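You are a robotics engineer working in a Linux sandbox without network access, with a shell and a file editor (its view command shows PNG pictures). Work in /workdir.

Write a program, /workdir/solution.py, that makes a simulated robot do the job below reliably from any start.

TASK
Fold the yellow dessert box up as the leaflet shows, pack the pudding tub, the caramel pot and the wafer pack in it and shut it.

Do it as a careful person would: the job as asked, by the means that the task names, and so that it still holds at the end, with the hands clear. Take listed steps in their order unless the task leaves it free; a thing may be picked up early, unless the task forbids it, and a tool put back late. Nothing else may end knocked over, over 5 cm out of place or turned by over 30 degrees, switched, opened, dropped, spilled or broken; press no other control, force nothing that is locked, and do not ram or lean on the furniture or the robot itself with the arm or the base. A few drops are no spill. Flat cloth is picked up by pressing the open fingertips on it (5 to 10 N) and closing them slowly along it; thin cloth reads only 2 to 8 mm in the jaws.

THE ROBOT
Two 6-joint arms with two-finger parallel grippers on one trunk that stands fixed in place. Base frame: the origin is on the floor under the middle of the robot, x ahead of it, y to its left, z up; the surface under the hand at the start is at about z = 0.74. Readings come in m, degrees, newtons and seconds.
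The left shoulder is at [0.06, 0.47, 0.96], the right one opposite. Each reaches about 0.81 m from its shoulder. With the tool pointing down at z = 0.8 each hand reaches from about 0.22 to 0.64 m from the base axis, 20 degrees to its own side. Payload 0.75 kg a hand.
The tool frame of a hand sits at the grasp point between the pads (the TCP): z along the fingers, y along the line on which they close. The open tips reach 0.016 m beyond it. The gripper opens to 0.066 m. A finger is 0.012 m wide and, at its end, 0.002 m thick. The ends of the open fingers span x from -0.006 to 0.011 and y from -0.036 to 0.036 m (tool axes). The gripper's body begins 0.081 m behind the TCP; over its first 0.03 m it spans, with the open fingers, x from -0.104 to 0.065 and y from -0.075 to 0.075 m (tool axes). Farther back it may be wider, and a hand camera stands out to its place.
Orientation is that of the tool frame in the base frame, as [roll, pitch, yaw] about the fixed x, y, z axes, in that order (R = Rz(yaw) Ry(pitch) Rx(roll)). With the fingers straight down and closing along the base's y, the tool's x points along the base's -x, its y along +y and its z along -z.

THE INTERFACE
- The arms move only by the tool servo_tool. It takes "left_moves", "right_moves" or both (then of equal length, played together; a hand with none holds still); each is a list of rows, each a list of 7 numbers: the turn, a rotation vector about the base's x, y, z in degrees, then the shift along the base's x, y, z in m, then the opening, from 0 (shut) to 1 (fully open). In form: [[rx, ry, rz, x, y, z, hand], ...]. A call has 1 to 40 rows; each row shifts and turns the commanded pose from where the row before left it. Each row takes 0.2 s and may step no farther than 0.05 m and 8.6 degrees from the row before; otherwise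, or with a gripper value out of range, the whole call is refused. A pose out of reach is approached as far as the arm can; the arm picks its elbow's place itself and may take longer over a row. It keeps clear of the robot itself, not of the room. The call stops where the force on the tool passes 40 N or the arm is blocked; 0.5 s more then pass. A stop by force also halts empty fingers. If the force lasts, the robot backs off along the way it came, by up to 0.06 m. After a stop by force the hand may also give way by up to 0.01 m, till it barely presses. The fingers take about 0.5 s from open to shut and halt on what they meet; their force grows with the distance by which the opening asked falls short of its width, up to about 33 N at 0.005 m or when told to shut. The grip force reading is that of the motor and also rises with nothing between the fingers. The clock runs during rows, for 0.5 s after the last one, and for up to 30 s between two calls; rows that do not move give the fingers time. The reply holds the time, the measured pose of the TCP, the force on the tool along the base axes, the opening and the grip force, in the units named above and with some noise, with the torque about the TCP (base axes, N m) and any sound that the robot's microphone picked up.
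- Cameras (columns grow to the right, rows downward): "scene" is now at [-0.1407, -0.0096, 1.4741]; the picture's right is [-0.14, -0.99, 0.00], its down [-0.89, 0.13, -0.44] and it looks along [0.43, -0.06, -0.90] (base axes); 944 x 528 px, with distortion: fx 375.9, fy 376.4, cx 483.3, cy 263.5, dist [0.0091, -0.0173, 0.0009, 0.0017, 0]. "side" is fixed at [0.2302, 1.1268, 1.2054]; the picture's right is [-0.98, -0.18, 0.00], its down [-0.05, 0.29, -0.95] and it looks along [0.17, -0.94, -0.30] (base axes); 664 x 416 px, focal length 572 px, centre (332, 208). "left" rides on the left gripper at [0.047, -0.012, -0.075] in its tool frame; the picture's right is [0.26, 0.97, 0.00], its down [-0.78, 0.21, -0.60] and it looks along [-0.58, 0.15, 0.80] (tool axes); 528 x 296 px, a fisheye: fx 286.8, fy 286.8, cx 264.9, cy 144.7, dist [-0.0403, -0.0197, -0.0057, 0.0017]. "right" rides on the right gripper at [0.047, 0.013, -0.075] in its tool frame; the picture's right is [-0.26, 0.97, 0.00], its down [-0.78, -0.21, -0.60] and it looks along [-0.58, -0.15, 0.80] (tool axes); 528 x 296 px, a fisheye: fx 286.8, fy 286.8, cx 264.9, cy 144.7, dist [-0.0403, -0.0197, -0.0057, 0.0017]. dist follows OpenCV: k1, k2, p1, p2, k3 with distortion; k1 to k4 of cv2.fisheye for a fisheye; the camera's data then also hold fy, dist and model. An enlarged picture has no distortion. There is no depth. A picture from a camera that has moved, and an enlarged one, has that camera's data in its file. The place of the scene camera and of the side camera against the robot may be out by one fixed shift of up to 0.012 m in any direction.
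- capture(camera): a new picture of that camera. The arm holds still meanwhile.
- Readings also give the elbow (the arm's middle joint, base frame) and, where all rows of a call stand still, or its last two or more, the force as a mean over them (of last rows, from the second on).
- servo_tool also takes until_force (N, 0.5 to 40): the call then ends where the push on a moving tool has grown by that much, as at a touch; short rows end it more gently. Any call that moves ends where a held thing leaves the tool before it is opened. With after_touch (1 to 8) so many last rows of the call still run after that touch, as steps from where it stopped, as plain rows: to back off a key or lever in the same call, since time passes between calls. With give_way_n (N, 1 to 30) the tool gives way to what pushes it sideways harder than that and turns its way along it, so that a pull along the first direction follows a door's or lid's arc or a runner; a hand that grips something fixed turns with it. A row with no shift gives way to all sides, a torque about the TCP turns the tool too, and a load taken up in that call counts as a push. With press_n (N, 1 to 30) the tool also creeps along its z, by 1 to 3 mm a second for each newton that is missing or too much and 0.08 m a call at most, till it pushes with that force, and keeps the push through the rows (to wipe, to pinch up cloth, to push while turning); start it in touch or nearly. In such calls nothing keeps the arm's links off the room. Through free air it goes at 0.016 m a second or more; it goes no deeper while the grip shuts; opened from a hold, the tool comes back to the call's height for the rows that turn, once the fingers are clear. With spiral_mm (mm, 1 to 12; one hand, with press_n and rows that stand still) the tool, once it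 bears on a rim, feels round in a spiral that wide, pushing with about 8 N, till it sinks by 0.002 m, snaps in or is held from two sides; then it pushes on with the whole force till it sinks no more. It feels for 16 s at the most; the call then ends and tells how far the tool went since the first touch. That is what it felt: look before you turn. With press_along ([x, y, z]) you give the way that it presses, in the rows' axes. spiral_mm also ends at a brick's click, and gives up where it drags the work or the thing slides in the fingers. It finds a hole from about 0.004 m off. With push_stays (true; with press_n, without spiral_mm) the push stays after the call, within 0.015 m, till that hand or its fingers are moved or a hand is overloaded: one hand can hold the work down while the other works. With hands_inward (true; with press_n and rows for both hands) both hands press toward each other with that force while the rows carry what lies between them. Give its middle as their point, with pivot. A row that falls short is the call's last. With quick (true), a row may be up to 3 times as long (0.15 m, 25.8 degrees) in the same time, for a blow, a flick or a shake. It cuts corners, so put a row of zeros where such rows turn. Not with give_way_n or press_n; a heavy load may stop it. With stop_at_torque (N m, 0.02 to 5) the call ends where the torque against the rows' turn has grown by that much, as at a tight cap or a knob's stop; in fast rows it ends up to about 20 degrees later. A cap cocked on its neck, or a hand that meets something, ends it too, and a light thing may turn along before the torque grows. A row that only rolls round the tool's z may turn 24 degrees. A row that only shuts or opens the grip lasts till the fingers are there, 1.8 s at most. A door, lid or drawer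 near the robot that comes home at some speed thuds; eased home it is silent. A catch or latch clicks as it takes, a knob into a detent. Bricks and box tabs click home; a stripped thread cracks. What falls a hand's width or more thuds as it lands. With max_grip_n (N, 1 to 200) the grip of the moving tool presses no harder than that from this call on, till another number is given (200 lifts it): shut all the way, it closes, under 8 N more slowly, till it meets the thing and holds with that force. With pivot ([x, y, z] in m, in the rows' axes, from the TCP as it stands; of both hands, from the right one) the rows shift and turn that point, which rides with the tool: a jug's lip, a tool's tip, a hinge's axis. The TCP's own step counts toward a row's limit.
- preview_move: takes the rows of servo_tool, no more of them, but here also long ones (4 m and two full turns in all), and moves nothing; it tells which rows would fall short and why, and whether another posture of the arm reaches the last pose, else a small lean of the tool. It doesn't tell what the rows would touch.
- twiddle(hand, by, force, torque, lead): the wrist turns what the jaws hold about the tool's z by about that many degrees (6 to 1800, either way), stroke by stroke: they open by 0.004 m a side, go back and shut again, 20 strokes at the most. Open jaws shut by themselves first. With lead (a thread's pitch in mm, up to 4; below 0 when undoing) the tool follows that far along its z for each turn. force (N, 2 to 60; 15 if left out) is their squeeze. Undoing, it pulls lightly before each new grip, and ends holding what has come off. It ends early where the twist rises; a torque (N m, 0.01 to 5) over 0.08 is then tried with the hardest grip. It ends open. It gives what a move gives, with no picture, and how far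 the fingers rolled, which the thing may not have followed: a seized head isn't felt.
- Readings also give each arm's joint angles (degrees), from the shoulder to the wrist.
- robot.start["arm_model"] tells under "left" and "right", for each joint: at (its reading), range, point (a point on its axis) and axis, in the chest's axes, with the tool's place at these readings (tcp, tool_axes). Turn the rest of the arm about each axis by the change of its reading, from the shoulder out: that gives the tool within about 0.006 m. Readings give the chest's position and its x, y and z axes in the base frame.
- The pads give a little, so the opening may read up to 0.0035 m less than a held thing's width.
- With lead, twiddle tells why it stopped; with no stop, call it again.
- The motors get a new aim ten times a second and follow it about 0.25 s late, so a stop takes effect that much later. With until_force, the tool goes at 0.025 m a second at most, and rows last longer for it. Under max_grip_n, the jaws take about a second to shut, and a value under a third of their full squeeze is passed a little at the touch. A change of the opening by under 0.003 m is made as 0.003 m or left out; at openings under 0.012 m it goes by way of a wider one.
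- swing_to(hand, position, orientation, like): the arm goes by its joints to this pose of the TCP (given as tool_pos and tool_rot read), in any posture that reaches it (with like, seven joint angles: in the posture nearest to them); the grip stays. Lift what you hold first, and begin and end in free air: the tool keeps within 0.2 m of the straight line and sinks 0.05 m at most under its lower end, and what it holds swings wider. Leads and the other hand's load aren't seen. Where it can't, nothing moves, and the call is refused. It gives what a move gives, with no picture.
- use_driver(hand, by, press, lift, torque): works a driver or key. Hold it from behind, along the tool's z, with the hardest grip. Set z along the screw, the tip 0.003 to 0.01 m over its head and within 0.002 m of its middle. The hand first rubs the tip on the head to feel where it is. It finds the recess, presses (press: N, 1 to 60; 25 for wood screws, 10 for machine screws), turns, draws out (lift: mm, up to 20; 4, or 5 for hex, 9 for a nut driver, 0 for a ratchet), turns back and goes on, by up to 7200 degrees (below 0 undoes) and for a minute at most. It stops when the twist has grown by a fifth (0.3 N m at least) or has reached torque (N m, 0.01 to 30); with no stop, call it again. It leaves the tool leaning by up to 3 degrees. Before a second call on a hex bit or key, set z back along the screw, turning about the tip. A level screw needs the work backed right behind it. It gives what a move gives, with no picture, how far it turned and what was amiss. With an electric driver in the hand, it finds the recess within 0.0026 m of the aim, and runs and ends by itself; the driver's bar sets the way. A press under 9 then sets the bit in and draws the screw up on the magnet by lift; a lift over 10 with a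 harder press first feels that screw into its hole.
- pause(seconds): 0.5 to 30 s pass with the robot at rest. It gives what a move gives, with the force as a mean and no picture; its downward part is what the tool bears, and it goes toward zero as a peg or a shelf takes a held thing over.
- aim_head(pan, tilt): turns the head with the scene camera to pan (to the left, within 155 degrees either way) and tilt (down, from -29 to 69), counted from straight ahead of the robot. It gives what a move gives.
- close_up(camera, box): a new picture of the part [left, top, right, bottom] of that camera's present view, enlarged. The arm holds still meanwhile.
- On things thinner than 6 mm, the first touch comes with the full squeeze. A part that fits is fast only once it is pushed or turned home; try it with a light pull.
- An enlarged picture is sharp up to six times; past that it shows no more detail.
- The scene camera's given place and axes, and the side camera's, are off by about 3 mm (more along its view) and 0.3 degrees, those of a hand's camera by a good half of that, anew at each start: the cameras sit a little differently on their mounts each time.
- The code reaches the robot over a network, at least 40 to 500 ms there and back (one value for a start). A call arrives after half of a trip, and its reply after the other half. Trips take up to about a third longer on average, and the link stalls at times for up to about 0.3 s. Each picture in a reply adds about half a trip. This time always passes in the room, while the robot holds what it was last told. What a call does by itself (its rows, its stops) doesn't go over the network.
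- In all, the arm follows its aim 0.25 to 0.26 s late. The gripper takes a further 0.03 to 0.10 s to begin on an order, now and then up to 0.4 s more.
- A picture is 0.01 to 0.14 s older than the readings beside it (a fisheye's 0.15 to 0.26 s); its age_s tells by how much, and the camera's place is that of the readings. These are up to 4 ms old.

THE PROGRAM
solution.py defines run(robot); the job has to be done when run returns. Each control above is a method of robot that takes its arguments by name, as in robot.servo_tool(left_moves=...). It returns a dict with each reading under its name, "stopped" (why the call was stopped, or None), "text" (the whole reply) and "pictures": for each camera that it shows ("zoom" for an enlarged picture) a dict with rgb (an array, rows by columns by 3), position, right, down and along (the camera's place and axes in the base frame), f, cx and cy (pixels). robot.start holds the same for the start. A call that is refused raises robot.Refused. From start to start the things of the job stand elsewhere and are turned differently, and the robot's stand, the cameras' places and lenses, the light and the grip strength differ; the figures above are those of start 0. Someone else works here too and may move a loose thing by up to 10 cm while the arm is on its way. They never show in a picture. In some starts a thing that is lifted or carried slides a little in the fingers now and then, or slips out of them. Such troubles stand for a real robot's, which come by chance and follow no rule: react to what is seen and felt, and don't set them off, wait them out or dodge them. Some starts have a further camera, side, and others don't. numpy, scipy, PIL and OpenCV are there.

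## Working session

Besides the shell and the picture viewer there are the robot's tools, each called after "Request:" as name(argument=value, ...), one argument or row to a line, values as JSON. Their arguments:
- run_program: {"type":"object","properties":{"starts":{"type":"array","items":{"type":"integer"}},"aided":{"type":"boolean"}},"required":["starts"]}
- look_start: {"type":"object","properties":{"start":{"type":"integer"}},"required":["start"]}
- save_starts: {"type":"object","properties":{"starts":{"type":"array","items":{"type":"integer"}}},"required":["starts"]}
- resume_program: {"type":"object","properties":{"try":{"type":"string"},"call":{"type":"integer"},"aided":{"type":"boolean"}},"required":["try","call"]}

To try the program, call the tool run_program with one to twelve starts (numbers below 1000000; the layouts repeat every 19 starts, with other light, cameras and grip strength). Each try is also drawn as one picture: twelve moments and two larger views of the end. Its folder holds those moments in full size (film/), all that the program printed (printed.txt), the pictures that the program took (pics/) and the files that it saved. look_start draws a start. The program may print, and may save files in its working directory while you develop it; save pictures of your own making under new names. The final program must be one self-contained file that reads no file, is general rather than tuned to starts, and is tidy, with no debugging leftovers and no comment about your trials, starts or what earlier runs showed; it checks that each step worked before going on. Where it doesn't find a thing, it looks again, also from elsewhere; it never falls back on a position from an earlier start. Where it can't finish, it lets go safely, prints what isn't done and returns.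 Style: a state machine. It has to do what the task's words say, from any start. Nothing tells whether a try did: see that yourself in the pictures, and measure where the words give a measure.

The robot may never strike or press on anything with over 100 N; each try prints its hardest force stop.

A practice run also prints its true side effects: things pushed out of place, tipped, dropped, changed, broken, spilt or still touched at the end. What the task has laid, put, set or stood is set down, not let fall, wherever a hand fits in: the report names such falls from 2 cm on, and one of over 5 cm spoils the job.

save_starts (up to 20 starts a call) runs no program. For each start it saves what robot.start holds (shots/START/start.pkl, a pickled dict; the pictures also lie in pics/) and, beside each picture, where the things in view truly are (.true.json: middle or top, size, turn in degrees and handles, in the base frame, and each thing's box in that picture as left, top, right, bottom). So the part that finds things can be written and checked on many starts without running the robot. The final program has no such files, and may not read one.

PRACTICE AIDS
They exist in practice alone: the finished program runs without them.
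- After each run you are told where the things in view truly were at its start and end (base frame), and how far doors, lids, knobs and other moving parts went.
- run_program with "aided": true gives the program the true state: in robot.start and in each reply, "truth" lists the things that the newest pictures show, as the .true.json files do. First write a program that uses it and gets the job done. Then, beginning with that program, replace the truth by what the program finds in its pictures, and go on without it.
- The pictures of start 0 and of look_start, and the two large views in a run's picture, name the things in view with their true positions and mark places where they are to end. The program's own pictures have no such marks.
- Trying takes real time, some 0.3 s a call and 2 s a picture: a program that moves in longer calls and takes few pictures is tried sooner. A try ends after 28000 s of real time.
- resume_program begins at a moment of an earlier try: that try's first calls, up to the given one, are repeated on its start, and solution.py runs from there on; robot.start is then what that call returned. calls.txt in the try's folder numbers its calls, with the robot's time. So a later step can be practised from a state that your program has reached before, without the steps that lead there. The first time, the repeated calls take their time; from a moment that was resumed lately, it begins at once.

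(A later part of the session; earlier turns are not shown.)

```bash
cd /workdir/dev; cat core.py; cat dbg.py; cat b.sh final.sh
```

```text
"""Fold the dessert box as the leaflet shows, pack the three things in it and shut it.

The parts of this file, in their order:
  arms      kinematics, and rows that make up for the give, friction and lag of the joints
  box       the blank, with its panels and creases
  vision    calibration on the flat blank, and the fitting of shapes to pictures
  looking   what the robot knows of the scene, and how it looks again
  folding   one routine for each fold
  carrying  taking a thing and setting it down
  job       the state machine, which looks after each step to judge whether it has worked

Places are in m in the base frame and angles in degrees, unless said otherwise. Places on the box are in mm:
u runs along the front wall, away from the robot, and v from the lid to the front wall.
"""
import collections
import contextlib
import copy
import itertools
import re

import cv2
import numpy as np
from scipy.optimize import least_squares
from scipy.spatial import cKDTree
from scipy.spatial.transform import Rotation as Rot

X, Y, Z = np.eye(3)
TABLE_TOP, BOARD_TOP = 0.74, 0.756


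class Setback(Exception):
    """A step has not gone as planned."""


def unit(v):
    v = np.asarray(v, float)
    return v / np.linalg.norm(v)


def exp_rot(v):
    return cv2.Rodrigues(np.asarray(v, float))[0]


def log_rot(R):
    return Rot.from_matrix(R).as_rotvec()


def turn(axis, degrees):
    return exp_rot(np.radians(degrees) * unit(axis))


def frame(z, y):
    """Tool axes with the fingers along z that close as nearly along y as can be."""
    z = unit(z)
    y = unit(np.asarray(y, float) - z * np.dot(y, z))
    return np.c_[np.cross(y, z), y, z]


def cross(a, b):
    return a[..., [1, 2, 0]] * b[..., [2, 0, 1]] - a[..., [2, 0, 1]] * b[..., [1, 2, 0]]


# ---- Arms ----

JOINTS = [0, 1, 3, 4, 5, 6]  # the readings of the six joints that move
STIFFNESS = np.array([43, 265, 227, 10, 37, 10.4])  # N m for each radian that a joint is off its aim
FRICTION = np.radians([0.18, 0.65, 0.39, 0.14, 0.1, 0.25])  # how far a joint stops short of its aim
SAG = np.radians([0, -0.17, -0.16, -0.9, -0.5, 0])  # for each N m of the arm's own weight
LAG = np.array([0.05, 0, 0, 0.58, 0.08, 0.03])  # seconds by which a joint trails the quickest
MOST_TRIM = np.radians([1.2, 1, 1, 3, 2, 3])
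REACH, HAND_LENGTH = 0.6, 0.216  # from the shoulder to the wrist, and from there to the TCP
FULL_GAP = 0.066
CAMERA_MOUNT = np.array([0.047, 0.0124, -0.0755])


class Chain:
    """Kinematics of one arm."""

    def __init__(self, start, hand):
        model, chest = start['arm_model'][hand], np.array(start['chest position'])
        self.home = np.radians(np.array(model['at'])[JOINTS])
        self.limits = np.radians(np.array(model['range'])[JOINTS])
        self.points = np.array(model['point'])[JOINTS] + chest
        self.axes = np.array([unit(model['axis'][i]) for i in JOINTS])
        self.skews = np.array([np.cross(np.eye(3), a) for a in self.axes])
        self.squares = self.skews @ self.skews
        self.tcp = np.array(model['tcp']) + chest
        self.tool = Rot.from_matrix(np.array(model['tool_axes']).T).as_matrix()

    def mounted(self, shift, tilt):
        """The same arm with its foot a little shifted and tilted."""
        other, R, foot = copy.copy(self), exp_rot([*tilt, 0]), self.points[0]
        other.points, other.tcp = ((p - foot) @ R.T + foot + shift for p in (self.points, self.tcp))
        other.axes, other.tool = self.axes @ R.T, R @ self.tool
        other.skews, other.squares = R @ self.skews @ R.T, R @ self.squares @ R.T
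        return other

    def links(self, q):
        """The tool's place and axes, and for each joint a point on its axis and that axis."""
        d = (q - self.home)[:, None, None]
        turns = np.eye(3) + np.sin(d) * self.skews + (1 - np.cos(d)) * self.squares
        R, t, points, axes = np.eye(3), np.zeros(3), np.empty((6, 3)), np.empty((6, 3))
        for i in range(6):
            points[i], axes[i] = R @ self.points[i] + t, R @ self.axes[i]
            R = R @ turns[i]
            t = points[i] - R @ self.points[i]
        return R @ self.tcp + t, R @ self.tool, points, axes

    def pose(self, q):
        return self.links(q)[:2]

    def solve(self, p, R, q, rounds=40):
        """Joint angles for a pose, from the guess q on, and the miss that is left."""
        for _ in range(rounds):
            p1, R1, points, axes = self.links(q)
            e = np.concatenate([p - p1, 0.2 * cv2.Rodrigues(R @ R1.T)[0].ravel()])
            if e @ e < 1e-10:
                break
            J = np.vstack([cross(axes, p1 - points).T, 0.2 * axes.T])
            d = np.linalg.solve(J.T @ J + (1e-6 + 0.02 * (e @ e)) * np.eye(6), J.T @ e)
            q = np.clip(q + d * min(1, 0.3 / (np.abs(d).max() + 1e-12)), *self.limits.T)
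        return q, np.sqrt(e @ e)

    def posture(self, p, R):
        """The joint angles for a pose, with the elbow up and the wrist bent down, and the miss."""
        x, y, _ = p - HAND_LENGTH * R[:, 2] - self.points[0]
        q = np.r_[np.arctan2(y, x) * self.axes[0, 2], 0.3, 1.3, 0, 1.3, 0]
        _, unrolled, _, axes = self.links(q)
        between = unrolled.T @ R
        q[5] = np.arctan2(between[1, 0] - between[0, 1], between[0, 0] + between[1, 1]) * (axes[5] @ unrolled[:, 2])
        found = self.solve(p, R, q, 100)
        if found[1] > 1e-4:
            found = min(found, self.solve(p, R, found[0] * [1, 1, 1, 1, 1, -1], 100), key=lambda f: f[1])
        return found

    def slack(self, p, R):
        """How much farther than a pose the arm could reach."""
        return REACH - np.linalg.norm(p - HAND_LENGTH * R[:, 2] - self.points[1])

    def within_reach(self, p, R, spare):
        """The nearest place to p that leaves the arm some slack."""
        return p - max(spare - self.slack(p, R), 0) * unit(p - HAND_LENGTH * R[:, 2] - self.points[1])

    def give(self, q, force):
        """How far the motors' aim has to lead to bear the arm's weight and push with a force."""
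        p, R, points, axes = self.links(q)
        centres = np.vstack([(points[1:5] + points[2:6]) / 2, p - 0.12 * R[:, 2]])
        weights = 9.81 * np.array([0.8, 0.32, 0.41, 0.12, 0.6])
        moments = np.array([weights[max(i - 1, 0):] @ (centres[max(i - 1, 0):] - points[i]) for i in range(6)])
        gravity = (cross(moments, -Z) * axes).sum(1)
        return SAG * gravity + (cross(p + 0.016 * R[:, 2] - points, force) * axes).sum(1) / STIFFNESS


def read_pose(reading, hand):
    return np.array(reading[hand + '_tool_pos']), Rot.from_euler('xyz', reading[hand + '_tool_rot'], degrees=True).as_matrix()


class Arm:
    """What one arm has been told, in true poses, and the rows that tell it more.

    A waypoint is a dict with any of: p and R (the tool's pose), force (with which it is to push), gap (between the fingers),
    and step or rows (how long a row may be, or how many to take). What it leaves out stays as it was.
    """

    def __init__(self, start, hand):
        self.name = hand
        self.chain = self.nominal = Chain(start, hand)
        self.side = np.sign(self.chain.points[0, 1])
        self.mount = CAMERA_MOUNT * [1, -self.side, 1], read_pose(start, hand)[1].T @ View(start['pictures'][hand]).R
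        self.offset, self.errors = np.zeros(6), np.zeros(17)
        self.gap, self.adrift, self.parked, self.load = FULL_GAP, False, False, None
        self.restart(self.chain.home)
        self.told = self.aim()[:2]

    def correct(self, errors):
        """Take on the errors of the six joints, of the foot's place and tilt, and of the camera's place and turn."""
        self.q, self.offset, self.errors = self.q + errors[:6] - self.offset, errors[:6], errors
        self.chain = self.nominal.mounted(errors[6:9], errors[9:11])
        self.p, self.R = self.chain.pose(self.q)

    def camera(self, read_joints, errors):
        """The true pose of the hand's camera."""
        p, R = self.nominal.mounted(errors[6:9], errors[9:11]).pose(read_joints + errors[:6])
        return p + R @ (self.mount[0] + errors[11:14]), R @ exp_rot(errors[14:]) @ self.mount[1]

    def restart(self, q):
        self.q, self.lead, self.trim, self.force = q, np.zeros(6), np.zeros(6), np.zeros(3)
        self.p, self.R = self.chain.pose(q)

    def aim(self, haste=0):
        """The pose and gap to command, so that the tool truly is where it is meant to be."""
        q = self.q - self.offset + self.chain.give(self.q, self.force) + self.lead + self.trim + haste
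        return *self.nominal.pose(np.clip(q, *(self.nominal.limits + [0.02, -0.02]).T)), self.gap

    def row(self, aim, limit):
        """The step from the last aim to the next, if need be in several equal parts."""
        p, R, gap = aim
        step = np.r_[np.degrees(log_rot(R @ self.told[1].T)), p - self.told[0]]
        self.told = p, R
        return step, int(max(np.linalg.norm(step[:3]) / 8.4, np.linalg.norm(step[3:]) / 0.048) / limit) + 1, gap / FULL_GAP

    def course(self, way, step, roll_step):
        """The states (joints, place, axes, force, gap) that lead through some waypoints, one for each row."""
        states, q = [], self.q
        for point in way:
            p0, R0, f0, g0 = states[-1][1:] if states else (self.p, self.R, self.force, self.gap)
            p1, R1 = np.asarray(point.get('p', p0), float), point.get('R', R0)
            p1, f1, g1 = self.chain.within_reach(p1, R1, 0.009), np.asarray(point.get('force', f0), float), point.get('gap', g0)
            v = log_rot(R1 @ R0.T)
            n = point.get('rows') or int(max(np.linalg.norm(p1 - p0) / point.get('step', step),
                                             np.degrees(np.linalg.norm(v)) / 7,
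                                             np.linalg.norm(f1 - f0) / 5) - 1e-6) + 1
            n = max(n, round(np.degrees(abs(self.chain.solve(p1, R1, q)[0][3] - q[3])) / roll_step))
            for t in np.arange(1, n + 1) / n:
                p, R = p0 + (p1 - p0) * t, exp_rot(v * t) @ R0
                q, _ = self.chain.solve(p, R, q)
                states.append((q, p, R, f0 + (f1 - f0) * t, g0 + (g1 - g0) * t))
        return states

    def aims(self, states):
        """The aims that take the arm through these states in spite of its lag and friction."""
        aims = []
        for state, following in zip(states + states[-1:], states[1:] + states[-1:] * 2):
            haste = LAG * (following[0] - self.q) / 0.4
            self.lead = np.clip(self.lead + 4 * (state[0] - self.q), -FRICTION, FRICTION)
            self.q, self.p, self.R, self.force, self.gap = state
            aims.append(self.aim(haste))
        return aims


class Rig:
    """Both arms, moved by waypoints."""

    def __init__(self, robot):
        self.robot, self.reading, self.heard = robot, robot.start, ''
        self.left, self.right = Arm(robot.start, 'left'), Arm(robot.start, 'right')

    def call(self, tool, **arguments):
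        try:
            reply = getattr(self.robot, tool)(**arguments)
        except self.robot.Refused as refusal:
            raise Setback(f'{tool} was refused: {refusal}') from None
        if 'left_tool_pos' in reply:
            self.reading = reply
        self.heard += ' '.join(re.findall(r'heard: (.*)', reply['text']))
        return reply

    def joints(self, arm):
        q = np.radians(np.array(self.reading[arm.name + '_joint angles'])[JOINTS])
        return q + arm.offset

    def pose(self, arm):
        return arm.chain.pose(self.joints(arm))

    def gap(self, arm):
        return self.reading[arm.name + '_opening']

    def regain(self, arm):
        """A call that is cut short leaves an arm's aim unknown: tell the arm anew to stay where it is."""
        q = self.joints(arm) - arm.offset + arm.chain.give(self.joints(arm), 0 * Z)
        arm.told = p, R = arm.nominal.pose(q)
        with contextlib.suppress(Setback):
            self.call('swing_to', hand=arm.name, position=p.tolist(), like=np.insert(np.degrees(q), 2, 0).tolist(),
                      orientation=Rot.from_matrix(R).as_euler('xyz', degrees=True).tolist())
            arm.adrift = False

    def travel(self, arm, first, height=0.1):
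        """Waypoints that lead up, across by the joints and down to a waypoint."""
        ends = [dict(p=arm.chain.within_reach(p + max(BOARD_TOP + height - p[2], 0) * (Z - R[:, 2]) / (1 - R[2, 2]), R, 0.015), R=R)
                for p, R in ((arm.p, arm.R), (first['p'], first['R']))]
        q0, q1 = arm.chain.solve(ends[0]['p'], arm.R, arm.q)[0], arm.chain.posture(**ends[1])[0]
        n = int(max(np.degrees(np.abs(q1 - q0)) / [6, 6, 8, 8, 10, 10])) + 1
        across = [dict(zip('pR', arm.chain.pose(q0 + (q1 - q0) * t)), rows=1) for t in np.arange(1, n + 1) / n]
        across[-1]['gap'] = first.get('gap', arm.gap)
        return [dict(ends[0], force=np.zeros(3)), *across, first]

    def go(self, arm, first, height=0.1, wait=0):
        """Go through free air to a waypoint, at some height over the board."""
        arm.trim = np.zeros(6)
        self.move(arm, *self.travel(arm, first, height), quick=True, wait=wait)

    def play(self, aims, wait=0, **options):
        """Send each arm through its aims, and go on where card has only slid out of the fingers."""
        count, done = max(map(len, aims.values())) + wait, 0
        for arm in aims:
            arm.parked = False
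        while done < count:
            rows, index = {arm: [] for arm in aims}, []
            while len(index) < 36 and done < count:
                steps = {arm: arm.row(a[min(done, len(a) - 1)], 3 if options.get('quick') else 1) for arm, a in aims.items()}
                n = max(parts for _, parts, _ in steps.values())
                for arm, (step, _, opening) in steps.items():
                    rows[arm] += [[*(step / n).tolist(), float(opening)]] * n
                index, done = index + [done] * n, done + 1
            reply = self.call('servo_tool', **{arm.name + '_moves': r for arm, r in rows.items()}, **options)
            if reply['stopped'] or 'out of reach' in reply['text']:
                why = reply['stopped'] or 'a pose was out of reach'
                aims = {arm: aims.get(arm, [arm.aim()]) for arm in (self.left, self.right)}
                for arm in aims:
                    arm.adrift = True
                    self.regain(arm)
                if 'left the tool' not in why or any(arm.load for arm in aims):
                    for arm in aims:
                        arm.restart(self.joints(arm))
                    raise Setback(why.split('(the readings')[0])
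                row = re.search(r'row (\d+)', why)
                done = index[min(int(row[1]), len(index)) - 1 if row else -1]

    def together(self, ways, step=0.03, wait=0, **options):
        """Send each arm through its waypoints; wait is a number of rows that stand still at the end."""
        roll_step = 9 if options.get('quick') else 2
        self.play({arm: arm.aims(arm.course(way, step, roll_step)) for arm, way in ways.items()}, wait, **options)
< truncated lines 313-318 >
...r places."""
        for _ in range(tries):
            rows = {}
            for arm in arms:
                if np.linalg.norm(self.pose(arm)[0] - arm.p) > within:
                    e = arm.q - self.joints(arm)
                    arm.trim = np.clip(arm.trim + 0.8 * e, -MOST_TRIM, MOST_TRIM)
                    arm.lead = arm.lead + 0.6 * (np.clip(arm.lead + 6 * e, -FRICTION, FRICTION) - arm.lead)
                    rows[arm] = [arm.aim()]
            if not rows:
                break
            self.play(rows, wait=1)


def tip(side=0, gap=FULL_GAP):
    """The inner edge of a fingertip in the tool frame; side is +1 or -1, or 0 for the point between them."""
    return np.array([0.0025, side * gap / 2, 0.016])


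def at(point, R, local=tip(), **more):
    """The waypoint that puts a point of the tool at a place."""
    return dict(p=np.asarray(point, float) - R @ local, R=R, **more)


def leaning(closing, towards=Z, degrees=0):
    """Fingers down, closing along a level direction, with the wrist leaning over toward another."""
    R = frame(-Z, closing)
    return turn(np.cross(Z, towards), degrees) @ R if degrees else R


import pickle, os, time, sys
np.set_printoptions(precision=1, suppress=True, linewidth=200)
DRY=bool(os.environ.get('DRYRUN')); WATCH=(); STOP=None; RESUME=None; CAM='scene'; AID=False; FRESH=True; MAXTRY=99; CHUNK=99; CALLS=(); SIDE=None; CROP={'roll_front_wall':(-100,100,15,130),'raise_back_wall':(-130,130,-285,-40)}
SH={'right side':'Sn','left side':'Sf','right front ear':'FEn','left front ear':'FEf','right back ear':'BEn','left back ear':'BEf','front wall':'F','wall top':'T','inner wall':'I','back wall':'B','lid':'L','lid flap':'Fl','right lid wing':'Wn','left lid wing':'Wf'}
PN={'Sn':('side',-1),'Sf':('side',1),'FEn':('front ear',-1),'FEf':('front ear',1),'BEn':('back ear',-1),'BEf':('back ear',1),'F':'front','T':'rim','I':'inner','B':'back','L':'lid','Fl':'flap','Wn':('wing',-1),'Wf':('wing',1)}
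NP={v:k for k,v in PN.items()}
def truth(r): return {t['name'].replace('yellow dessert box ',''):t for t in r.get('truth',[])}
def LOG(*a):
    with open('log.txt','a') as f: print(*a,file=f)
def packview(v): return dict(v.__dict__,rgb=cv2.imencode('.png',np.uint8(v.rgb))[1])
def _grid(x,y,z,h=0.006):
    g=np.stack(np.meshgrid(*[np.linspace(a,b,int((b-a)/h)+2) for a,b in(x,y,z)],indexing='ij'),-1); m=np.ones(g.shape[:3],bool); m[1:-1,1:-1,1:-1]=0; return g[m]
BODY=np.vstack([_grid(*b) for b in(((-.03,.035),(-.075,.075),(-.102,-.081)),((-.03,.03),(-.03,.03),(-.24,-.1)),((-.104,-.03),(-.024,.024),(-.15,-.095)),((.035,.065),(-.03,.03),(-.1,-.066)))])
def fingers(gap,d0=0):
    P=[]
    for d in np.arange(d0,0.097,0.005):
        w=0.0055+min(d*.34,.0215)-.007*(d>.072); t=0.002+min(d*.37,.019)
        for x in np.linspace(-w,w,5):
            for y in(0,t/2,t): P+=[(0.0025+x,s*(gap/2+y),0.016-d) for s in(1,-1)]
    return np.array(P)
def cloud(arm,q,gap,d0=0):
    p,R,pts,_=arm.chain.links(q); fa=[]
    for a,b in((pts[2],pts[4]),):
        d=unit(b-a); e=unit(np.cross(d,Z)); f=np.cross(d,e)
        fa+=[a+(b-a)*t+0.032*(np.cos(k)*e+np.sin(k)*f) for t in np.linspace(0,1.08,30) for k in np.arange(12)*np.pi/6]
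    return np.vstack([BODY@R.T+p,fa]),fingers(gap,d0)@R.T+p
_PC={}; SIGNS=np.array(list(itertools.product((-1,1),repeat=6))); PHMAX=float(os.environ.get("PH",30))
def boxcloud(box):
    out=[];nm=[]
    for k,(_,_,_,poly) in PANELS.items():
        if k not in _PC:
            poly=np.array(poly,np.float32); g=_grid(*zip(poly.min(0),poly.max(0)),(0,0.1),4); g=g[g[:,2]==0]; _PC[k]=np.array([p for p in g if cv2.pointPolygonTest(poly,(float(p[0]),float(p[1])),True)>=-.5])/1000
        R,t=box.place(k); out.append(_PC[k]@R.T+t); nm+=[k]*len(_PC[k])
    return np.vstack(out),nm

_aims=Arm.aims
def _aims2(a,states): a.path=states; return _aims(a,states)
Arm.aims=_aims2; Arm.path=None
class Dev(Job):
    side_ok=True
    def __init__(s,robot):
        s.robot=robot; RESUME or super().__init__(robot); s.n=0; s.T={}; s.seen={}; s.worst={}; s.last=None; s.inwatch=False; s.t0=time.time(); s.T.update(truth(robot.start)); s.bias=np.zeros(2)
        if RESUME:
            ds=[]
            for run,n in RESUME:
                with open(f'/workdir/runs/{run}/snap.pkl','rb') as f:
                    while (d:=pickle.load(f))['n']!=n: pass
                ds.append(d)
            if DRY: d=next(d for d,(run,n) in zip(ds,RESUME) if run.endswith('start'+sys.argv[1]))
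            else: d=min(ds,key=lambda d:np.abs(np.subtract(d['reading']['left_joint angles']+d['reading']['right_joint angles']+[d['reading']['time']],robot.start['left_joint angles']+robot.start['right_joint angles']+[robot.start['time']])).sum())
            d['tries']=collections.Counter() if FRESH else d['tries']
            def obj(c,d): o=c.__new__(c); o.__dict__.update(d); return o
            s.__dict__.update(d); s.box=Box(**d['box']); s.calibration=obj(Calibration,d['calibration']); s.scene=obj(View,d['scene'])
            s.board=Place(*d['board']); s.goods={k:Place(*v) for k,v in d['goods'].items()}
            for h in('left','right'): a=obj(Arm,d[h]); a.chain=obj(Chain,a.chain); a.nominal=obj(Chain,a.nominal); setattr(s,h,a)
            s.pics={k:dict(v,rgb=np.zeros((296,528,3))) for k,v in d['pics'].items()}; robot.start['pictures']=dict(robot.start.get('pictures') or {},**s.pics); s.t0=time.time()
        else: s.pics={k:dict(v,rgb=None) for k,v in robot.start['pictures'].items() if k!='scene'}
    def snap(s):
        if not s.board: return
        d={k:v for k,v in s.__dict__.items() if k not in('robot','last')}; d['reading']={k:v for k,v in s.reading.items() if k!='pictures'}
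        d.update(box=s.box.__dict__,calibration=s.calibration.__dict__,scene=dict(s.scene.__dict__,rgb=None),board=tuple(s.board),goods={k:tuple(v) for k,v in s.goods.items()})
        for a in s.left,s.right: d[a.name]=dict(a.__dict__,path=None,chain=a.chain.__dict__,nominal=a.nominal.__dict__)
        with open('snap.pkl','ab') as f: pickle.dump(d,f)
    def call(s,tool,**k):
        s.n+=1; r=super().call(tool,**k)
        if r.get('pictures') and 'truth' in r: s.seen=truth(r); s.T.update(s.seen)
        if s.state in CALLS and tool=='servo_tool':
            for a in s.left,s.right:
                if a.name+'_moves' in k:
                    q=s.joints(a)-a.offset; qt=a.nominal.solve(*a.told,q)[0]
                    LOG(f'     c{s.n}',a.name[0],len(k[a.name+'_moves']),np.degrees(q).round().astype(int),'told-q',np.degrees(qt-q),'F',np.round(r[a.name+'_contact_force']).astype(int),[l[:200] for l in r['text'].split('\n') if not re.match(r'(left_|right_|time|chest|head)',l)][:3])
        for h in re.findall(r'heard: (.*)',r['text']): LOG('   ~',s.n,h[:100])
        if r['stopped'] or 'out of reach' in r['text']:
            LOG('   !',s.n,(r['stopped'] or [l for l in r['text'].split('\n') if 'out of reach' in l][0][:300]).split(';')[0].split('(the read')[0].replace('the force on the tool passed its limit at','').replace('stopped in ',''),*[s.err(a) for a in(s.left,s.right) if not a.parked and 'left the' not in str(r['stopped'])])
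            if 'left the' not in str(r['stopped']):
                for l in r['text'].split('\n'):
                    if re.search('back|touch|block',l): LOG('    ',l[:330])
        return r
    def truebox(s):
        b=s.seen.get('yellow dessert box')
        return b and Box(*b['centre'][:2],b['yaw']%360-180,{k:np.nan for k in HINGES}|{PN[SH[k]]:t['now'] for k,t in s.seen.items() if k in SH and 'now' in t})
    def withdraw(s):
        super().withdraw(); s.snap()
    def step(s):
        if s.state==STOP: s.state='done'; return
        st=s.state; super().step()
        if DRY:
            w=[f'{a}:{k}={v[0]*1000:.0f}{v[1]}' for (a,k),v in s.worst.items() if v[0]<(0.008 if k in('hand','deck','reach') else 0.004)]
            if w: print('HIT',st,' '.join(w))
            s.worst={}
    def attempt(s,what,limit=4):
        k=super().attempt(what,min(limit,MAXTRY+2*what.startswith(('slide','fold wing','clear')))); k and LOG('>',what,k); return k
    def close_up(s,*a,**k): s.last=super().close_up(*a,**k); return s.last
    def look_at_box(s):
        if DRY: return
        guess=s.box; n=s.n; t=time.process_time()
        try: super().look_at_box()
        finally:
            b=s.box; tb=s.truebox(); f=lambda k:f'{NP[k]}={b.bends[k]:.0f}'+(f'/{tb.bends[k]:.0f}' if tb and abs(tb.bends[k]-b.bends[k])>3 else '')
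            LOG(f'[{n}] {s.state} {b.x:.3f} {b.y:.3f} {b.yaw:.1f}',f'd{np.array([b.x-tb.x,b.y-tb.y])*1000-s.bias}' if tb and np.abs(np.array([b.x-tb.x,b.y-tb.y])*1000-s.bias).max()>2 else '',*map(f,s.loose),*[f'({NP[k]}{v:.0f})' for k,v in tb.bends.items() if k not in s.loose and abs(v-b.bends[k])>13] if tb else '')
            with open('looks.pkl','ab') as f: pickle.dump(('box',n,s.state,packview(s.last),guess.__dict__,list(s.loose),tb and tb.__dict__,s.bias,s.seen),f)
    def tell(s,k,p):
        t=s.seen.get(k); return f'{k[:3]}({p.foot[0]:.3f},{p.foot[1]:.3f}{",L" if p.lying else ""}) s{p.score:.2f}'+(f' d{(p.foot[:2]-t["centre"][:2])*1000-s.bias}' if t else '')
    def look_at_goods(s):
        if DRY:
            if not s.goods: s.goods={k:Place(np.r_[t['centre'][:2],t['foot_top_z'][0]],90 if t['tilt']>45 else t['yaw'],t['tilt']>45,1) for k,t in s.T.items() if k in GOODS}
            return
        old={k:p.foot for k,p in s.goods.items()}; super().look_at_goods()
        new=[s.tell(k,p) for k,p in s.goods.items() if k not in old or np.linalg.norm(p.foot-old[k])>0.002 or s.state=='pack']+[k+' MISSING' for k in GOODS if k not in s.goods]
        if new:
            LOG('    ',*new)
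            with open('looks.pkl','ab') as f: pickle.dump(('goods',s.n,s.state,packview(s.last),s.box.__dict__,tuple(s.board),s.table_end,s.bias,s.seen),f)
    def find_again(s,view,name,*a):
        if DRY: return s.goods[name]
        p=super().find_again(view,name,*a)
        if view.fisheye:
            LOG('     hand:',p and f'{s.tell(name,p)} moved{(p.foot-s.goods[name].foot)[:2]*1000}')
            with open('looks.pkl','ab') as f: pickle.dump(('hand',s.n,name,packview(view),tuple(s.goods[name]),s.bias,s.seen),f)
        return p
    def search_blank(s):
        if not DRY: return super().search_blank()
        b=s.T['yellow dessert box']; s.box=Box(*b['centre'][:2],b['yaw']%360-180); s.scene=View(s.robot.start['pictures']['scene'])
    def calibrate(s):
        if DRY: return
        super().calibrate(); b=s.T.get('yellow dessert box'); c=s.calibration
        if b: s.bias=(np.array([s.box.x,s.box.y])-b['centre'][:2])*1000
        LOG('   cal bias',s.bias)
    def look_at_board(s):
        if DRY: t=s.T['white prep board']; s.board=Place(np.r_[t['centre'][:2],TABLE_TOP],t['yaw']+90,False,1); s.table_end=0.57; return
        super().look_at_board(); t=s.seen.get('white prep board'); LOG(f'   board {s.board.foot[:2]*1000} {s.board.yaw:.1f} s{s.board.score:.2f} end {s.table_end:.3f}',(s.board.foot[:2]-t['centre'][:2])*1000-s.bias if t else '')
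    def err(s,a):
        p,R=s.pose(a); r=s.reading
        return f"{a.name[0]}@{s.box.measure(a.p+a.R@tip()).round().astype(int)} e{np.round((p-a.p)*1000).astype(int)} F{np.round(r[a.name+'_contact_force']).astype(int)} g{1000*s.gap(a):.1f}"
    def play(s,aims,wait=0,**o):
        n=max(map(len,aims.values()))
        if s.state in WATCH and not o.get('quick') and n>CHUNK and not DRY:
            for i in range(0,n,CHUNK):
                for a in aims: a.q,a.p,a.R,a.force,a.gap=a.path[min(i+CHUNK,len(a.path))-1] if a.path and len(aims[a])>1 else (a.q,a.p,a.R,a.force,a.gap)
                s.play({a:v[i:i+CHUNK] or v[-1:] for a,v in aims.items()},wait if i+CHUNK>=n else 0,**o)
            return
        super().play(aims,wait,**o)
        if DRY:
            for a in aims:
                if len(aims[a])>1: s.check(a)
        elif s.state in WATCH and not o.get('quick') and max(map(len,aims.values()))>1:
            c=CROP.get(s.state); Eyes.close_up(s,np.array([s.box.at(u,v,h) for u in c[:2] for v in c[2:] for h in(0,70)]) if c else s.box.corners()); tb=s.truebox()
            if SIDE and s.side_ok:
                try: s.robot.close_up(camera='side',box=SIDE); s.n+=1
                except s.robot.Refused: s.side_ok=False; s.n+=1
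            LOG(f'   .{s.n}',*[s.err(a) for a in(s.left,s.right) if not a.parked],f'box {tb.x:.3f} {tb.y:.3f} {tb.yaw:.0f}' if tb else '',*[f'{NP[k]}{v:.0f}' for k,v in tb.bends.items() if k in s.loose and v==v] if tb else '')
    def check(s,arm):
        o=s.left if arm is s.right else s.right; O=cKDTree(np.vstack(cloud(o,o.q,o.gap))); BC=None
        if s.box: bc,nm=boxcloud(s.box); BC=cKDTree(bc)
        else: return
        G={k:cKDTree(GOODS[k].surface(p)) for k,p in s.goods.items() if not(arm.load or s.state in('pack','clear_space'))}
        for q,p,R,f,g in arm.path:
            body,fi=cloud(arm,q,g,0.06); al=np.vstack([body,fingers(g)@R.T+p]); d,i=BC.query(np.vstack([body,fi]),distance_upper_bound=0.02); j=d.argmin()
            vals={'hand':O.query(al,distance_upper_bound=0.02)[0].min(),'board':body[:,2].min()-BOARD_TOP-0.01,'deck':np.maximum(al[:,0]-0.19,al[:,2]-0.833).min(),
                  'reach':arm.chain.slack(p,R)+0.003,'lim':np.degrees(np.minimum(q-arm.chain.limits[:,0],arm.chain.limits[:,1]-q)[[0,1,3,4,5]].min())/1000,'wrist':np.degrees(q[4])/1000-0.015}
            _,_,pts,ax=arm.chain.links(q); J=np.vstack([cross(ax,p-pts).T,ax.T]); A=np.linalg.inv(J.T)[:3]*(FRICTION*STIFFNESS)
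            ph=np.linalg.norm(SIGNS@A.T+f,axis=1).max(); vals['FORCE']=(PHMAX-ph)/1000+0.004
            if os.environ.get('TRACE')==s.state: print(s.n,arm.name[0],np.degrees(q).round(),'slack %.0f ph %.0f'%(1000*arm.chain.slack(p,R),ph),s.box.measure(p).round())
            for k,t in G.items(): vals[k[:3]]=t.query(al,distance_upper_bound=0.02)[0].min()-0.004
            if d[j]<1: vals[NP.get(nm[i[j]],'base')]=d[j]
            for k,v in vals.items():
                key=(arm.name[0],k); s.worst[key]=min(s.worst.get(key,(1,)),(v,'@%d,%d,%d'%tuple(s.box.measure(p))))
if DRY: lid_is_flush=lambda *a:True; Eyes.close_up=lambda *a,**k:None; Transfer.holds=lambda s:True; Rig.gap=lambda s,a:max(a.gap,0.009)
def run(robot):
    j=Dev(robot); j.work(); LOG('END',j.state,j.n,round(time.time()-j.t0)); print(j.state,j.n,{k:v for k,v in j.tries.items() if v>1})
#!/bin/bash
# b.sh 'python settings' : build the dev solution
cd /workdir/dev; echo "$1" > /tmp/set.py; cat core.py model.py vision.py eyes.py act.py carry.py job.py dbg.py /tmp/set.py > ../solution.py; python -m pyflakes ../solution.py 2>/dev/null | head; python -c "compile(open('../solution.py').read(),'s','exec')"
#!/bin/bash
cd /workdir/dev; cat core.py model.py vision.py eyes.py act.py carry.py job.py > ../solution.py; python -m pyflakes ../solution.py 2>/dev/null | head; python -c "compile(open('../solution.py').read(),'s','exec')"; wc ../solution.py
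```

```bash
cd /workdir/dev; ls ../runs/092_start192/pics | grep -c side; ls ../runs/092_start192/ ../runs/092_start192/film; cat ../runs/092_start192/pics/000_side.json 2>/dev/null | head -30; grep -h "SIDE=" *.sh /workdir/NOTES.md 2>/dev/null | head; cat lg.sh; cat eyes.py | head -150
```

```text
2
../runs/092_start192/:
calls.txt
film
film.png
pics
printed.txt
solution.py

../runs/092_start192/film:
00_0s.png
01_23s.png
02_74s.png
03_96s.png
04_145s.png
05_183s.png
06_262s.png
07_328s.png
08_455s.png
09_564s.png
10_736s.png
11_805s.png
{"position": [0.3055, -0.862, 1.2636], "right": [0.981, -0.194, 0.0], "down": [-0.0972, -0.4916, -0.8654], "along": [0.1679, 0.8489, -0.5011], "f": 455.9, "cx": 332.0, "cy": 208.0, "age_s": 0.077}#!/bin/bash
# lg.sh [n] : logs of the last n runs
cd /workdir/runs; for d in $(ls -d [0-9]* | tail -${1:-1}); do echo "== $d"; grep -v "${SKIP:-zzzz}" $d/log.txt | sed 's/ r@\[-91 -22  20\] e\[[^]]*\] F\[[^]]*\] g[0-9.]*//; s/  */ /g; s/(the readings are.*//' | cut -c1-200; done


# ---- Looking ----

class Eyes(Rig):
    """The robot with what it knows of the things in front of it."""

    def __init__(self, robot):
        super().__init__(robot)
        self.calibration, self.scene = Calibration(), None
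        self.box, self.board, self.table_end, self.goods = None, None, None, {}
        self.loose = []  # the creases that may have moved since the last look

    def picture(self, camera):
        return View(self.call('capture', camera=camera)['pictures'][camera])

    def hand_picture(self, arm):
        view = self.picture(arm.name)
        view.joints = self.joints(arm) - arm.offset
        return view.moved(*arm.camera(view.joints, arm.errors))

    def close_up(self, points, corrected=True):
        """An enlarged picture from the scene camera that shows all these points."""
        error = self.calibration.errors('scene')
        pixels = self.scene.nudged(error).project(points)
        part = np.r_[np.maximum(pixels.min(0) - 8, 0), np.minimum(pixels.max(0) + 8, self.scene.size)]
        view = View(self.call('close_up', camera='scene', box=part.tolist())['pictures']['zoom'])
        return view.nudged(error) if corrected else view

    def search_blank(self):
        """Turn the head until it shows the flat blank."""
        for pan, tilt in (0, 54), (-25, 50), (25, 50), (0, 40):
            self.call('aim_head', pan=pan, tilt=tilt)
            self.scene = self.picture('scene')
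            self.box = find_blank(self.scene)
            if self.box:
                return
        raise Setback('the flat box is nowhere to be seen')

    def calibrate(self):
        """Let all three cameras look at the flat blank, and learn from it where they and the hands truly are."""
        shots = [(None, self.close_up(self.box.corners(), corrected=False))]
        for arm in self.left, self.right:
            for pose in viewpoints(arm, self.box, View(self.robot.start['pictures'][arm.name])):
                self.go(arm, pose, wait=6)
                shots.append((arm, self.hand_picture(arm)))
            park(self, arm)
        self.box = self.calibration.refine(self.box, shots)
        for arm in self.left, self.right:
            arm.correct(self.calibration.errors(arm.name))

    def look_at_board(self):
        """Find the board, and how far beyond its left end the table goes."""
        self.scene = self.picture('scene')
        view = self.scene.nudged(self.calibration.errors('scene'))
        xs, ys = self.box.x + np.arange(-0.12, 0.12, 0.008), self.box.y + np.arange(-0.3, 0.2, 0.008)
        board = find_solid(view, BOARD, xs, ys, np.arange(-8, 9, 2), level(TABLE_TOP))
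        if board.score < 0.5:
            raise Setback('the board is not to be seen')
        self.board, beyond, R = board, BOARD_HALF[1] + np.arange(0.045, 0.3, 0.004), turn(Z, board.yaw)
        points = level_grid(np.arange(-0.15, 0.15, 0.005), beyond, 0) @ R.T + board.foot
        edge = np.percentile(edge_strength(view, edge_field(view, 1.5), points, R[:, 0]), 40, axis=0)
        self.table_end = beyond[np.argmax(edge > min(0.3, 0.8 * edge.max()))]

    def on_board(self, xy):
        """A place along the board's own axes."""
        return (xy[..., :2] - self.board.foot[:2]) @ turn(Z, self.board.yaw)[:2, :2]

    def floor(self, xy, margin=0):
        """The height of what lies under a place, with the board taken larger by a margin."""
        return np.where((np.abs(self.on_board(xy)) < BOARD_HALF + margin).all(-1), BOARD_TOP, TABLE_TOP)

    def look_at_box(self):
        """Measure where the box is and how far its loose creases are bent."""
        for margin in 0.01, 0.04, 0.1:
            corners = self.box.corners()
            view = self.close_up(np.vstack([corners + margin * d for d in (X, -X, Y, -Y)]))
            self.box, misfit = fit_box(view, self.box, self.loose)
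            if misfit[0] < 0.03 and view.sees(view.project(self.box.corners())).all():
                return
        if misfit[0] > 0.07:
            raise Setback('the box does not look as it should')

    def find(self, view, name, xs, ys, floor, lying=False):
        solid = GOODS[name]
        yaws = np.arange(0, 360, 30) if lying else [0] if solid.round else np.arange(0, 180, 15)
        return find_solid(view, solid, xs, ys, yaws, floor, lying)

    def find_again(self, view, name, reach=0.016, needed=0.6):
        """A thing near the place where it was seen last, or None."""
        last, span = self.goods[name], np.arange(-reach, reach + 0.001, 0.004)
        place = self.find(view, name, last.foot[0] + span, last.foot[1] + span, level(last.foot[2]), last.lying)
        return place if place.score > min(needed, 0.85 * last.score) else None

    def find_anywhere(self, view, name, xs, ys):
        """A thing in the tray, whose walls hide some of it, or around it, standing or lying; or None."""
        def floor(xy):
            height = self.floor(xy, 0.002)
            return np.where(height == self.floor(xy, GOODS[name].width / 2 - 0.006), height, np.nan)

        areas, found = [(xs, ys, floor, 0.6, 0)], [(0, None)]
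        if self.box.bends['rim'] > 45:
            inside = self.box.x + np.arange(-0.072, 0.073, 0.004), self.box.y + np.arange(-0.048, 0.045, 0.004)
            areas.append((*inside, level(BOARD_TOP + 0.003), 0.42, 0.1))
        for *area, needed, hidden in areas:
            place = self.find(view, name, *area)
            if GOODS[name].round and place.score < 0.68:
                place = max(place, self.find(view, name, *area, lying=True), key=lambda p: p.score - 0.08 * p.lying)
            if place.score > needed:
                found.append((place.score + hidden, place))
        return max(found, key=lambda f: f[0])[1]

    def look_at_goods(self):
        """Find the three things, with the left hand's camera if the scene camera doesn't show one."""
        x, y, _ = self.board.foot
        xs, ys = np.arange(x - 0.22, x + 0.22, 0.004), np.arange(self.box.y - 0.07, y + self.table_end, 0.004)
        view = self.close_up(np.vstack([level_grid(xs[[0, -1]], ys[[0, -1]], z).reshape(-1, 3) for z in (TABLE_TOP, BOARD_TOP + 0.04)]))
        found = {name: name in self.goods and self.find_again(view, name) or self.find_anywhere(view, name, xs, ys) for name in GOODS}
        for y in np.linspace(max(self.box.y + 0.05, 0), ys[-1] - 0.05, 3):
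            if all(found.values()):
                break
            self.go(self.left, dict(p=np.array([0.4, y, 0.97]), R=leaning(-X, Y, 37)), wait=6)
            view = self.hand_picture(self.left)
            found = {name: place or self.find_anywhere(view, name, xs, ys) for name, place in found.items()}
        park(self, self.left)
        self.goods = {name: place for name, place in found.items() if place}
```

```bash
cd /workdir/dev; ./b.sh "WATCH=('roll_front_wall','seat_tabs'); STOP='bring_back_near'; CROP['seat_tabs']=CROP['roll_front_wall']"
```

```text
(no output)
```

Request:
run_program(
  starts=[192,193,190],
  aided=true,
)

```text
start 192: the program ran to its end; ended at 659 s after 298 calls; force stops 0; side effects: none; picture: runs/093_start192/film.png
truly, at the start (base frame, m): yellow dessert box middle [0.442, -0.164, 0.757], turned 180.0 degrees; pudding tub middle [0.337, 0.179, 0.772], turned -54.0 degrees; yellow dessert box inside top [0.442, -0.165, 0.759], turned 180.0 degrees; caramel pot middle [0.503, 0.067, 0.772], turned -61.0 degrees; wafer pack middle [0.466, 0.203, 0.772], turned 122.0 degrees; yellow dessert box right front ear middle [0.327, -0.071, 0.757], turned to -0.0 degrees (shut 90.0, open 0.0); yellow dessert box right side middle [0.327, -0.163, 0.757], turned to 0.0 degrees (shut 90.0, open 0.0); yellow dessert box front wall middle [0.442, -0.073, 0.757], turned to -0.0 degrees (shut 90.0, open 0.0); yellow dessert box wall top middle [0.442, -0.045, 0.757], turned to -0.0 degrees (shut 90.0, open 0.0); yellow dessert box inner wall middle [0.443, -0.019, 0.757], turned to 0.0 degrees (shut 90.0, open 0.0); white prep board middle [0.442, -0.165, 0.748], turned -90.0 degrees; yellow dessert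 box right back ear middle [0.327, -0.254, 0.757], turned to 0.0 degrees (shut 90.0, open 0.0); yellow dessert box back wall middle [0.442, -0.254, 0.757], turned to -0.0 degrees (shut 90.0, open 0.0); yellow dessert box left front ear middle [0.558, -0.071, 0.757], turned to -0.0 degrees (shut 90.0, open 0.0); yellow dessert box left side middle [0.558, -0.164, 0.757], turned to 0.0 degrees (shut 90.0, open 0.0); yellow dessert box right lid wing middle [0.337, -0.343, 0.757], turned to 0.0 degrees (shut 90.0, open 0.0)
truly, at the end (base frame, m): yellow dessert box middle [0.401, -0.033, 0.758], turned 177.0 degrees; pudding tub middle [0.334, 0.296, 0.756], turned -54.0 degrees; yellow dessert box inside top [0.401, -0.034, 0.759], turned 177.0 degrees; caramel pot middle [0.555, 0.288, 0.756], turned -61.0 degrees; wafer pack middle [0.464, 0.286, 0.756], turned 122.0 degrees; yellow dessert box lid flap middle [0.387, -0.289, 0.758], turned to 0.0 degrees (shut 90.0, open 0.0); yellow dessert box right lid wing middle [0.287, -0.206, 0.758], turned to 0.2 degrees (shut 90.0, open 0.0); yellow dessert box lid middle [0.391, -0.209, 0.757], turned to 0.1 degrees (shut 90.0, open 0.0); yellow dessert box left lid wing middle [0.496, -0.217, 0.761], turned to 9.8 degrees (shut 90.0, open 0.0); white prep board middle [0.442, -0.165, 0.748], turned -90.0 degrees; yellow dessert box back wall middle [0.396, -0.123, 0.758], turned to -0.1 degrees (shut 90.0, open 0.0); yellow dessert box right back ear middle [0.332, -0.099, 0.782], turned to 76.2 degrees (shut 90.0, open 0.0); yellow dessert box left back ear middle [0.463, -0.105, 0.782], turned to 77.6 degrees (shut 90.0, open 0.0)
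truly, parts that move: yellow dessert box right front ear turns from 90 (shut) to 0 (open) degrees: -0 at the start, -26.9 to 143.6 on the way, 89.6 at the end; yellow dessert box right side turns from 90 (shut) to 0 (open) degrees: 0 at the start, 0 to 146.4 on the way, 89.1 at the end; yellow dessert box front wall turns from 90 (shut) to 0 (open) degrees: -0 at the start, -0 to 90.8 on the way, 89.4 at the end; yellow dessert box wall top turns from 90 (shut) to 0 (open) degrees: -0 at the start, -0 to 96.5 on the way, 83.3 at the end; yellow dessert box inner wall turns from 90 (shut) to 0 (open) degrees: 0 at the start, 0 to 109.9 on the way, 95.8 at the end; yellow dessert box right back ear turns from 90 (shut) to 0 (open) degrees: 0 at the start, -26.9 to 146.3 on the way, 76.2 at the end; yellow dessert box back wall turns from 90 (shut) to 0 (open) degrees: -0 at the start, -0.6 to 2.1 on the way, -0.1 at the end; yellow dessert box left front ear turns from 90 (shut) to 0 (open) degrees: -0 at the start, -25 to 138.6 on the way, 89.6 at the end
The box is folded, packed and shut.
done 298 {'clear space': 3, 'slide the blank over the edge': 2}

start 193: the program ran to its end; ended at 588 s after 262 calls; force stops 0; side effects: none; picture: runs/093_start193/film.png
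truly, at the start (base frame, m): yellow dessert box middle [0.445, -0.038, 0.757], turned -179.0 degrees; pudding tub middle [0.307, 0.147, 0.772], turned -135.0 degrees; yellow dessert box inside top [0.445, -0.04, 0.759], turned -179.0 degrees; caramel pot middle [0.568, 0.239, 0.772], turned 138.0 degrees; wafer pack middle [0.409, 0.225, 0.772], turned 167.0 degrees; yellow dessert box inner wall middle [0.443, 0.107, 0.757], turned to 0.0 degrees (shut 90.0, open 0.0); yellow dessert box wall top middle [0.444, 0.08, 0.757], turned to -0.0 degrees (shut 90.0, open 0.0); yellow dessert box right front ear middle [0.328, 0.053, 0.757], turned to -0.0 degrees (shut 90.0, open 0.0); yellow dessert box front wall middle [0.444, 0.053, 0.757], turned to -0.0 degrees (shut 90.0, open 0.0); yellow dessert box right back ear middle [0.33, -0.13, 0.757], turned to 0.0 degrees (shut 90.0, open 0.0); yellow dessert box right side middle [0.329, -0.039, 0.757], turned to 0.0 degrees (shut 90.0, open 0.0); yellow dessert box right lid wing middle [0.342, -0.218, 0.757], turned to 0.0 degrees (shut 90.0, open 0.0); yellow dessert box left front ear middle [0.559, 0.056, 0.757], turned to -0.0 degrees (shut 90.0, open 0.0); yellow dessert box back wall middle [0.446, -0.129, 0.757], turned to -0.0 degrees (shut 90.0, open 0.0); white prep board middle [0.445, -0.04, 0.748], turned -89.0 degrees; yellow dessert box lid middle [0.447, -0.214, 0.757], turned to 0.0 degrees (shut 90.0, open 0.0)
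truly, at the end (base frame, m): yellow dessert box middle [0.394, -0.032, 0.758], turned -180.0 degrees; pudding tub middle [0.323, 0.226, 0.772], turned 165.0 degrees; yellow dessert box inside top [0.394, -0.034, 0.759], turned -180.0 degrees; caramel pot middle [0.568, 0.239, 0.772], turned 138.0 degrees; wafer pack middle [0.409, 0.225, 0.772], turned 167.0 degrees; yellow dessert box lid flap middle [0.394, -0.29, 0.757], turned to 0.0 degrees (shut 90.0, open 0.0); yellow dessert box right lid wing middle [0.289, -0.212, 0.758], turned to 0.1 degrees (shut 90.0, open 0.0); yellow dessert box lid middle [0.394, -0.209, 0.757], turned to 0.2 degrees (shut 90.0, open 0.0); yellow dessert box left lid wing middle [0.499, -0.211, 0.76], turned to 8.9 degrees (shut 90.0, open 0.0); yellow dessert box back wall middle [0.394, -0.123, 0.758], turned to -0.2 degrees (shut 90.0, open 0.0); yellow dessert box right back ear middle [0.329, -0.101, 0.782], turned to 79.6 degrees (shut 90.0, open 0.0); yellow dessert box left back ear middle [0.46, -0.101, 0.782], turned to 77.2 degrees (shut 90.0, open 0.0); yellow dessert box wall top middle [0.394, 0.031, 0.806], turned to 81.2 degrees (shut 90.0, open 0.0); yellow dessert box right side middle [0.302, -0.033, 0.782], turned to 89.4 degrees (shut 90.0, open 0.0)
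truly, parts that move: yellow dessert box inner wall turns from 90 (shut) to 0 (open) degrees: 0 at the start, 0 to 109.1 on the way, 97.9 at the end; yellow dessert box wall top turns from 90 (shut) to 0 (open) degrees: -0 at the start, -0 to 96.6 on the way, 81.2 at the end; yellow dessert box right front ear turns from 90 (shut) to 0 (open) degrees: -0 at the start, -26.7 to 138.3 on the way, 89.6 at the end; yellow dessert box front wall turns from 90 (shut) to 0 (open) degrees: -0 at the start, -0 to 90.9 on the way, 89.5 at the end; yellow dessert box right back ear turns from 90 (shut) to 0 (open) degrees: 0 at the start, -26.6 to 151.3 on the way, 79.6 at the end; yellow dessert box right side turns from 90 (shut) to 0 (open) degrees: 0 at the start, 0 to 146.3 on the way, 89.4 at the end; yellow dessert box right lid wing turns from 90 (shut) to 0 (open) degrees: 0 at the start, 0 to 0.1 on the way, 0.1 at the end; yellow dessert box left front ear turns from 90 (shut) to 0 (open) degrees: -0 at the start, -22.7 to 138.5 on the way, 89.6 at the end
The box is folded, packed and shut.
done 262 {}

start 190: the program ran to its end; ended at 599 s after 276 calls; force stops 0; side effects: none; picture: runs/093_start190/film.png
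truly, at the start (base frame, m): yellow dessert box middle [0.397, -0.026, 0.757], turned 180.0 degrees; pudding tub middle [0.434, 0.217, 0.772], turned -55.0 degrees; yellow dessert box inside top [0.397, -0.028, 0.759], turned 180.0 degrees; caramel pot middle [0.306, 0.31, 0.772], turned 4.0 degrees; wafer pack middle [0.524, 0.146, 0.772], turned -74.0 degrees; yellow dessert box right side middle [0.281, -0.025, 0.757], turned to 0.0 degrees (shut 90.0, open 0.0); yellow dessert box right back ear middle [0.28, -0.115, 0.757], turned to 0.0 degrees (shut 90.0, open 0.0); yellow dessert box back wall middle [0.396, -0.117, 0.757], turned to -0.0 degrees (shut 90.0, open 0.0); yellow dessert box right front ear middle [0.282, 0.068, 0.757], turned to -0.0 degrees (shut 90.0, open 0.0); yellow dessert box right lid wing middle [0.29, -0.204, 0.757], turned to 0.0 degrees (shut 90.0, open 0.0); white prep board middle [0.397, -0.028, 0.748], turned -90.0 degrees; yellow dessert box front wall middle [0.397, 0.065, 0.757], turned to -0.0 degrees (shut 90.0, open 0.0); yellow dessert box lid middle [0.395, -0.202, 0.757], turned to 0.0 degrees (shut 90.0, open 0.0); yellow dessert box inner wall middle [0.398, 0.119, 0.757], turned to 0.0 degrees (shut 90.0, open 0.0); yellow dessert box wall top middle [0.398, 0.092, 0.757], turned to -0.0 degrees (shut 90.0, open 0.0); yellow dessert box left side middle [0.512, -0.027, 0.757], turned to 0.0 degrees (shut 90.0, open 0.0)
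truly, at the end (base frame, m): yellow dessert box middle [0.388, -0.025, 0.758], turned -179.0 degrees; pudding tub middle [0.429, 0.23, 0.772], turned -55.0 degrees; yellow dessert box inside top [0.388, -0.027, 0.759], turned -179.0 degrees; caramel pot middle [0.306, 0.31, 0.772], turned 4.0 degrees; wafer pack middle [0.518, 0.285, 0.772], turned -76.0 degrees; yellow dessert box lid flap middle [0.394, -0.282, 0.757], turned to 0.0 degrees (shut 90.0, open 0.0); yellow dessert box right lid wing middle [0.287, -0.206, 0.758], turned to 1.3 degrees (shut 90.0, open 0.0); yellow dessert box lid middle [0.392, -0.201, 0.757], turned to 0.1 degrees (shut 90.0, open 0.0); yellow dessert box left lid wing middle [0.497, -0.202, 0.758], turned to 0.0 degrees (shut 90.0, open 0.0); yellow dessert box back wall middle [0.39, -0.116, 0.758], turned to -0.2 degrees (shut 90.0, open 0.0); yellow dessert box right back ear middle [0.324, -0.095, 0.782], turned to 78.9 degrees (shut 90.0, open 0.0); yellow dessert box left back ear middle [0.455, -0.094, 0.782], turned to 76.1 degrees (shut 90.0, open 0.0); yellow dessert box wall top middle [0.387, 0.038, 0.806], turned to 86.8 degrees (shut 90.0, open 0.0); yellow dessert box right front ear middle [0.324, 0.037, 0.782], turned to 89.6 degrees (shut 90.0, open 0.0)
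truly, parts that move: yellow dessert box right side turns from 90 (shut) to 0 (open) degrees: 0 at the start, 0 to 146.5 on the way, 89.2 at the end; yellow dessert box right back ear turns from 90 (shut) to 0 (open) degrees: 0 at the start, -27.3 to 151.7 on the way, 78.9 at the end; yellow dessert box back wall turns from 90 (shut) to 0 (open) degrees: -0 at the start, -0.6 to 4.9 on the way, -0.2 at the end; yellow dessert box right front ear turns from 90 (shut) to 0 (open) degrees: -0 at the start, -27.3 to 142.3 on the way, 89.6 at the end; yellow dessert box right lid wing turns from 90 (shut) to 0 (open) degrees: 0 at the start, 0 to 1.4 on the way, 1.3 at the end; yellow dessert box front wall turns from 90 (shut) to 0 (open) degrees: -0 at the start, -0 to 90.9 on the way, 89.4 at the end; yellow dessert box lid turns from 90 (shut) to 0 (open) degrees: 0 at the start, 0 to 0.1 on the way, 0.1 at the end; yellow dessert box inner wall turns from 90 (shut) to 0 (open) degrees: 0 at the start, 0 to 109.3 on the way, 92.4 at the end
The box is folded, packed and shut.
done 276 {'clear space': 2}
```

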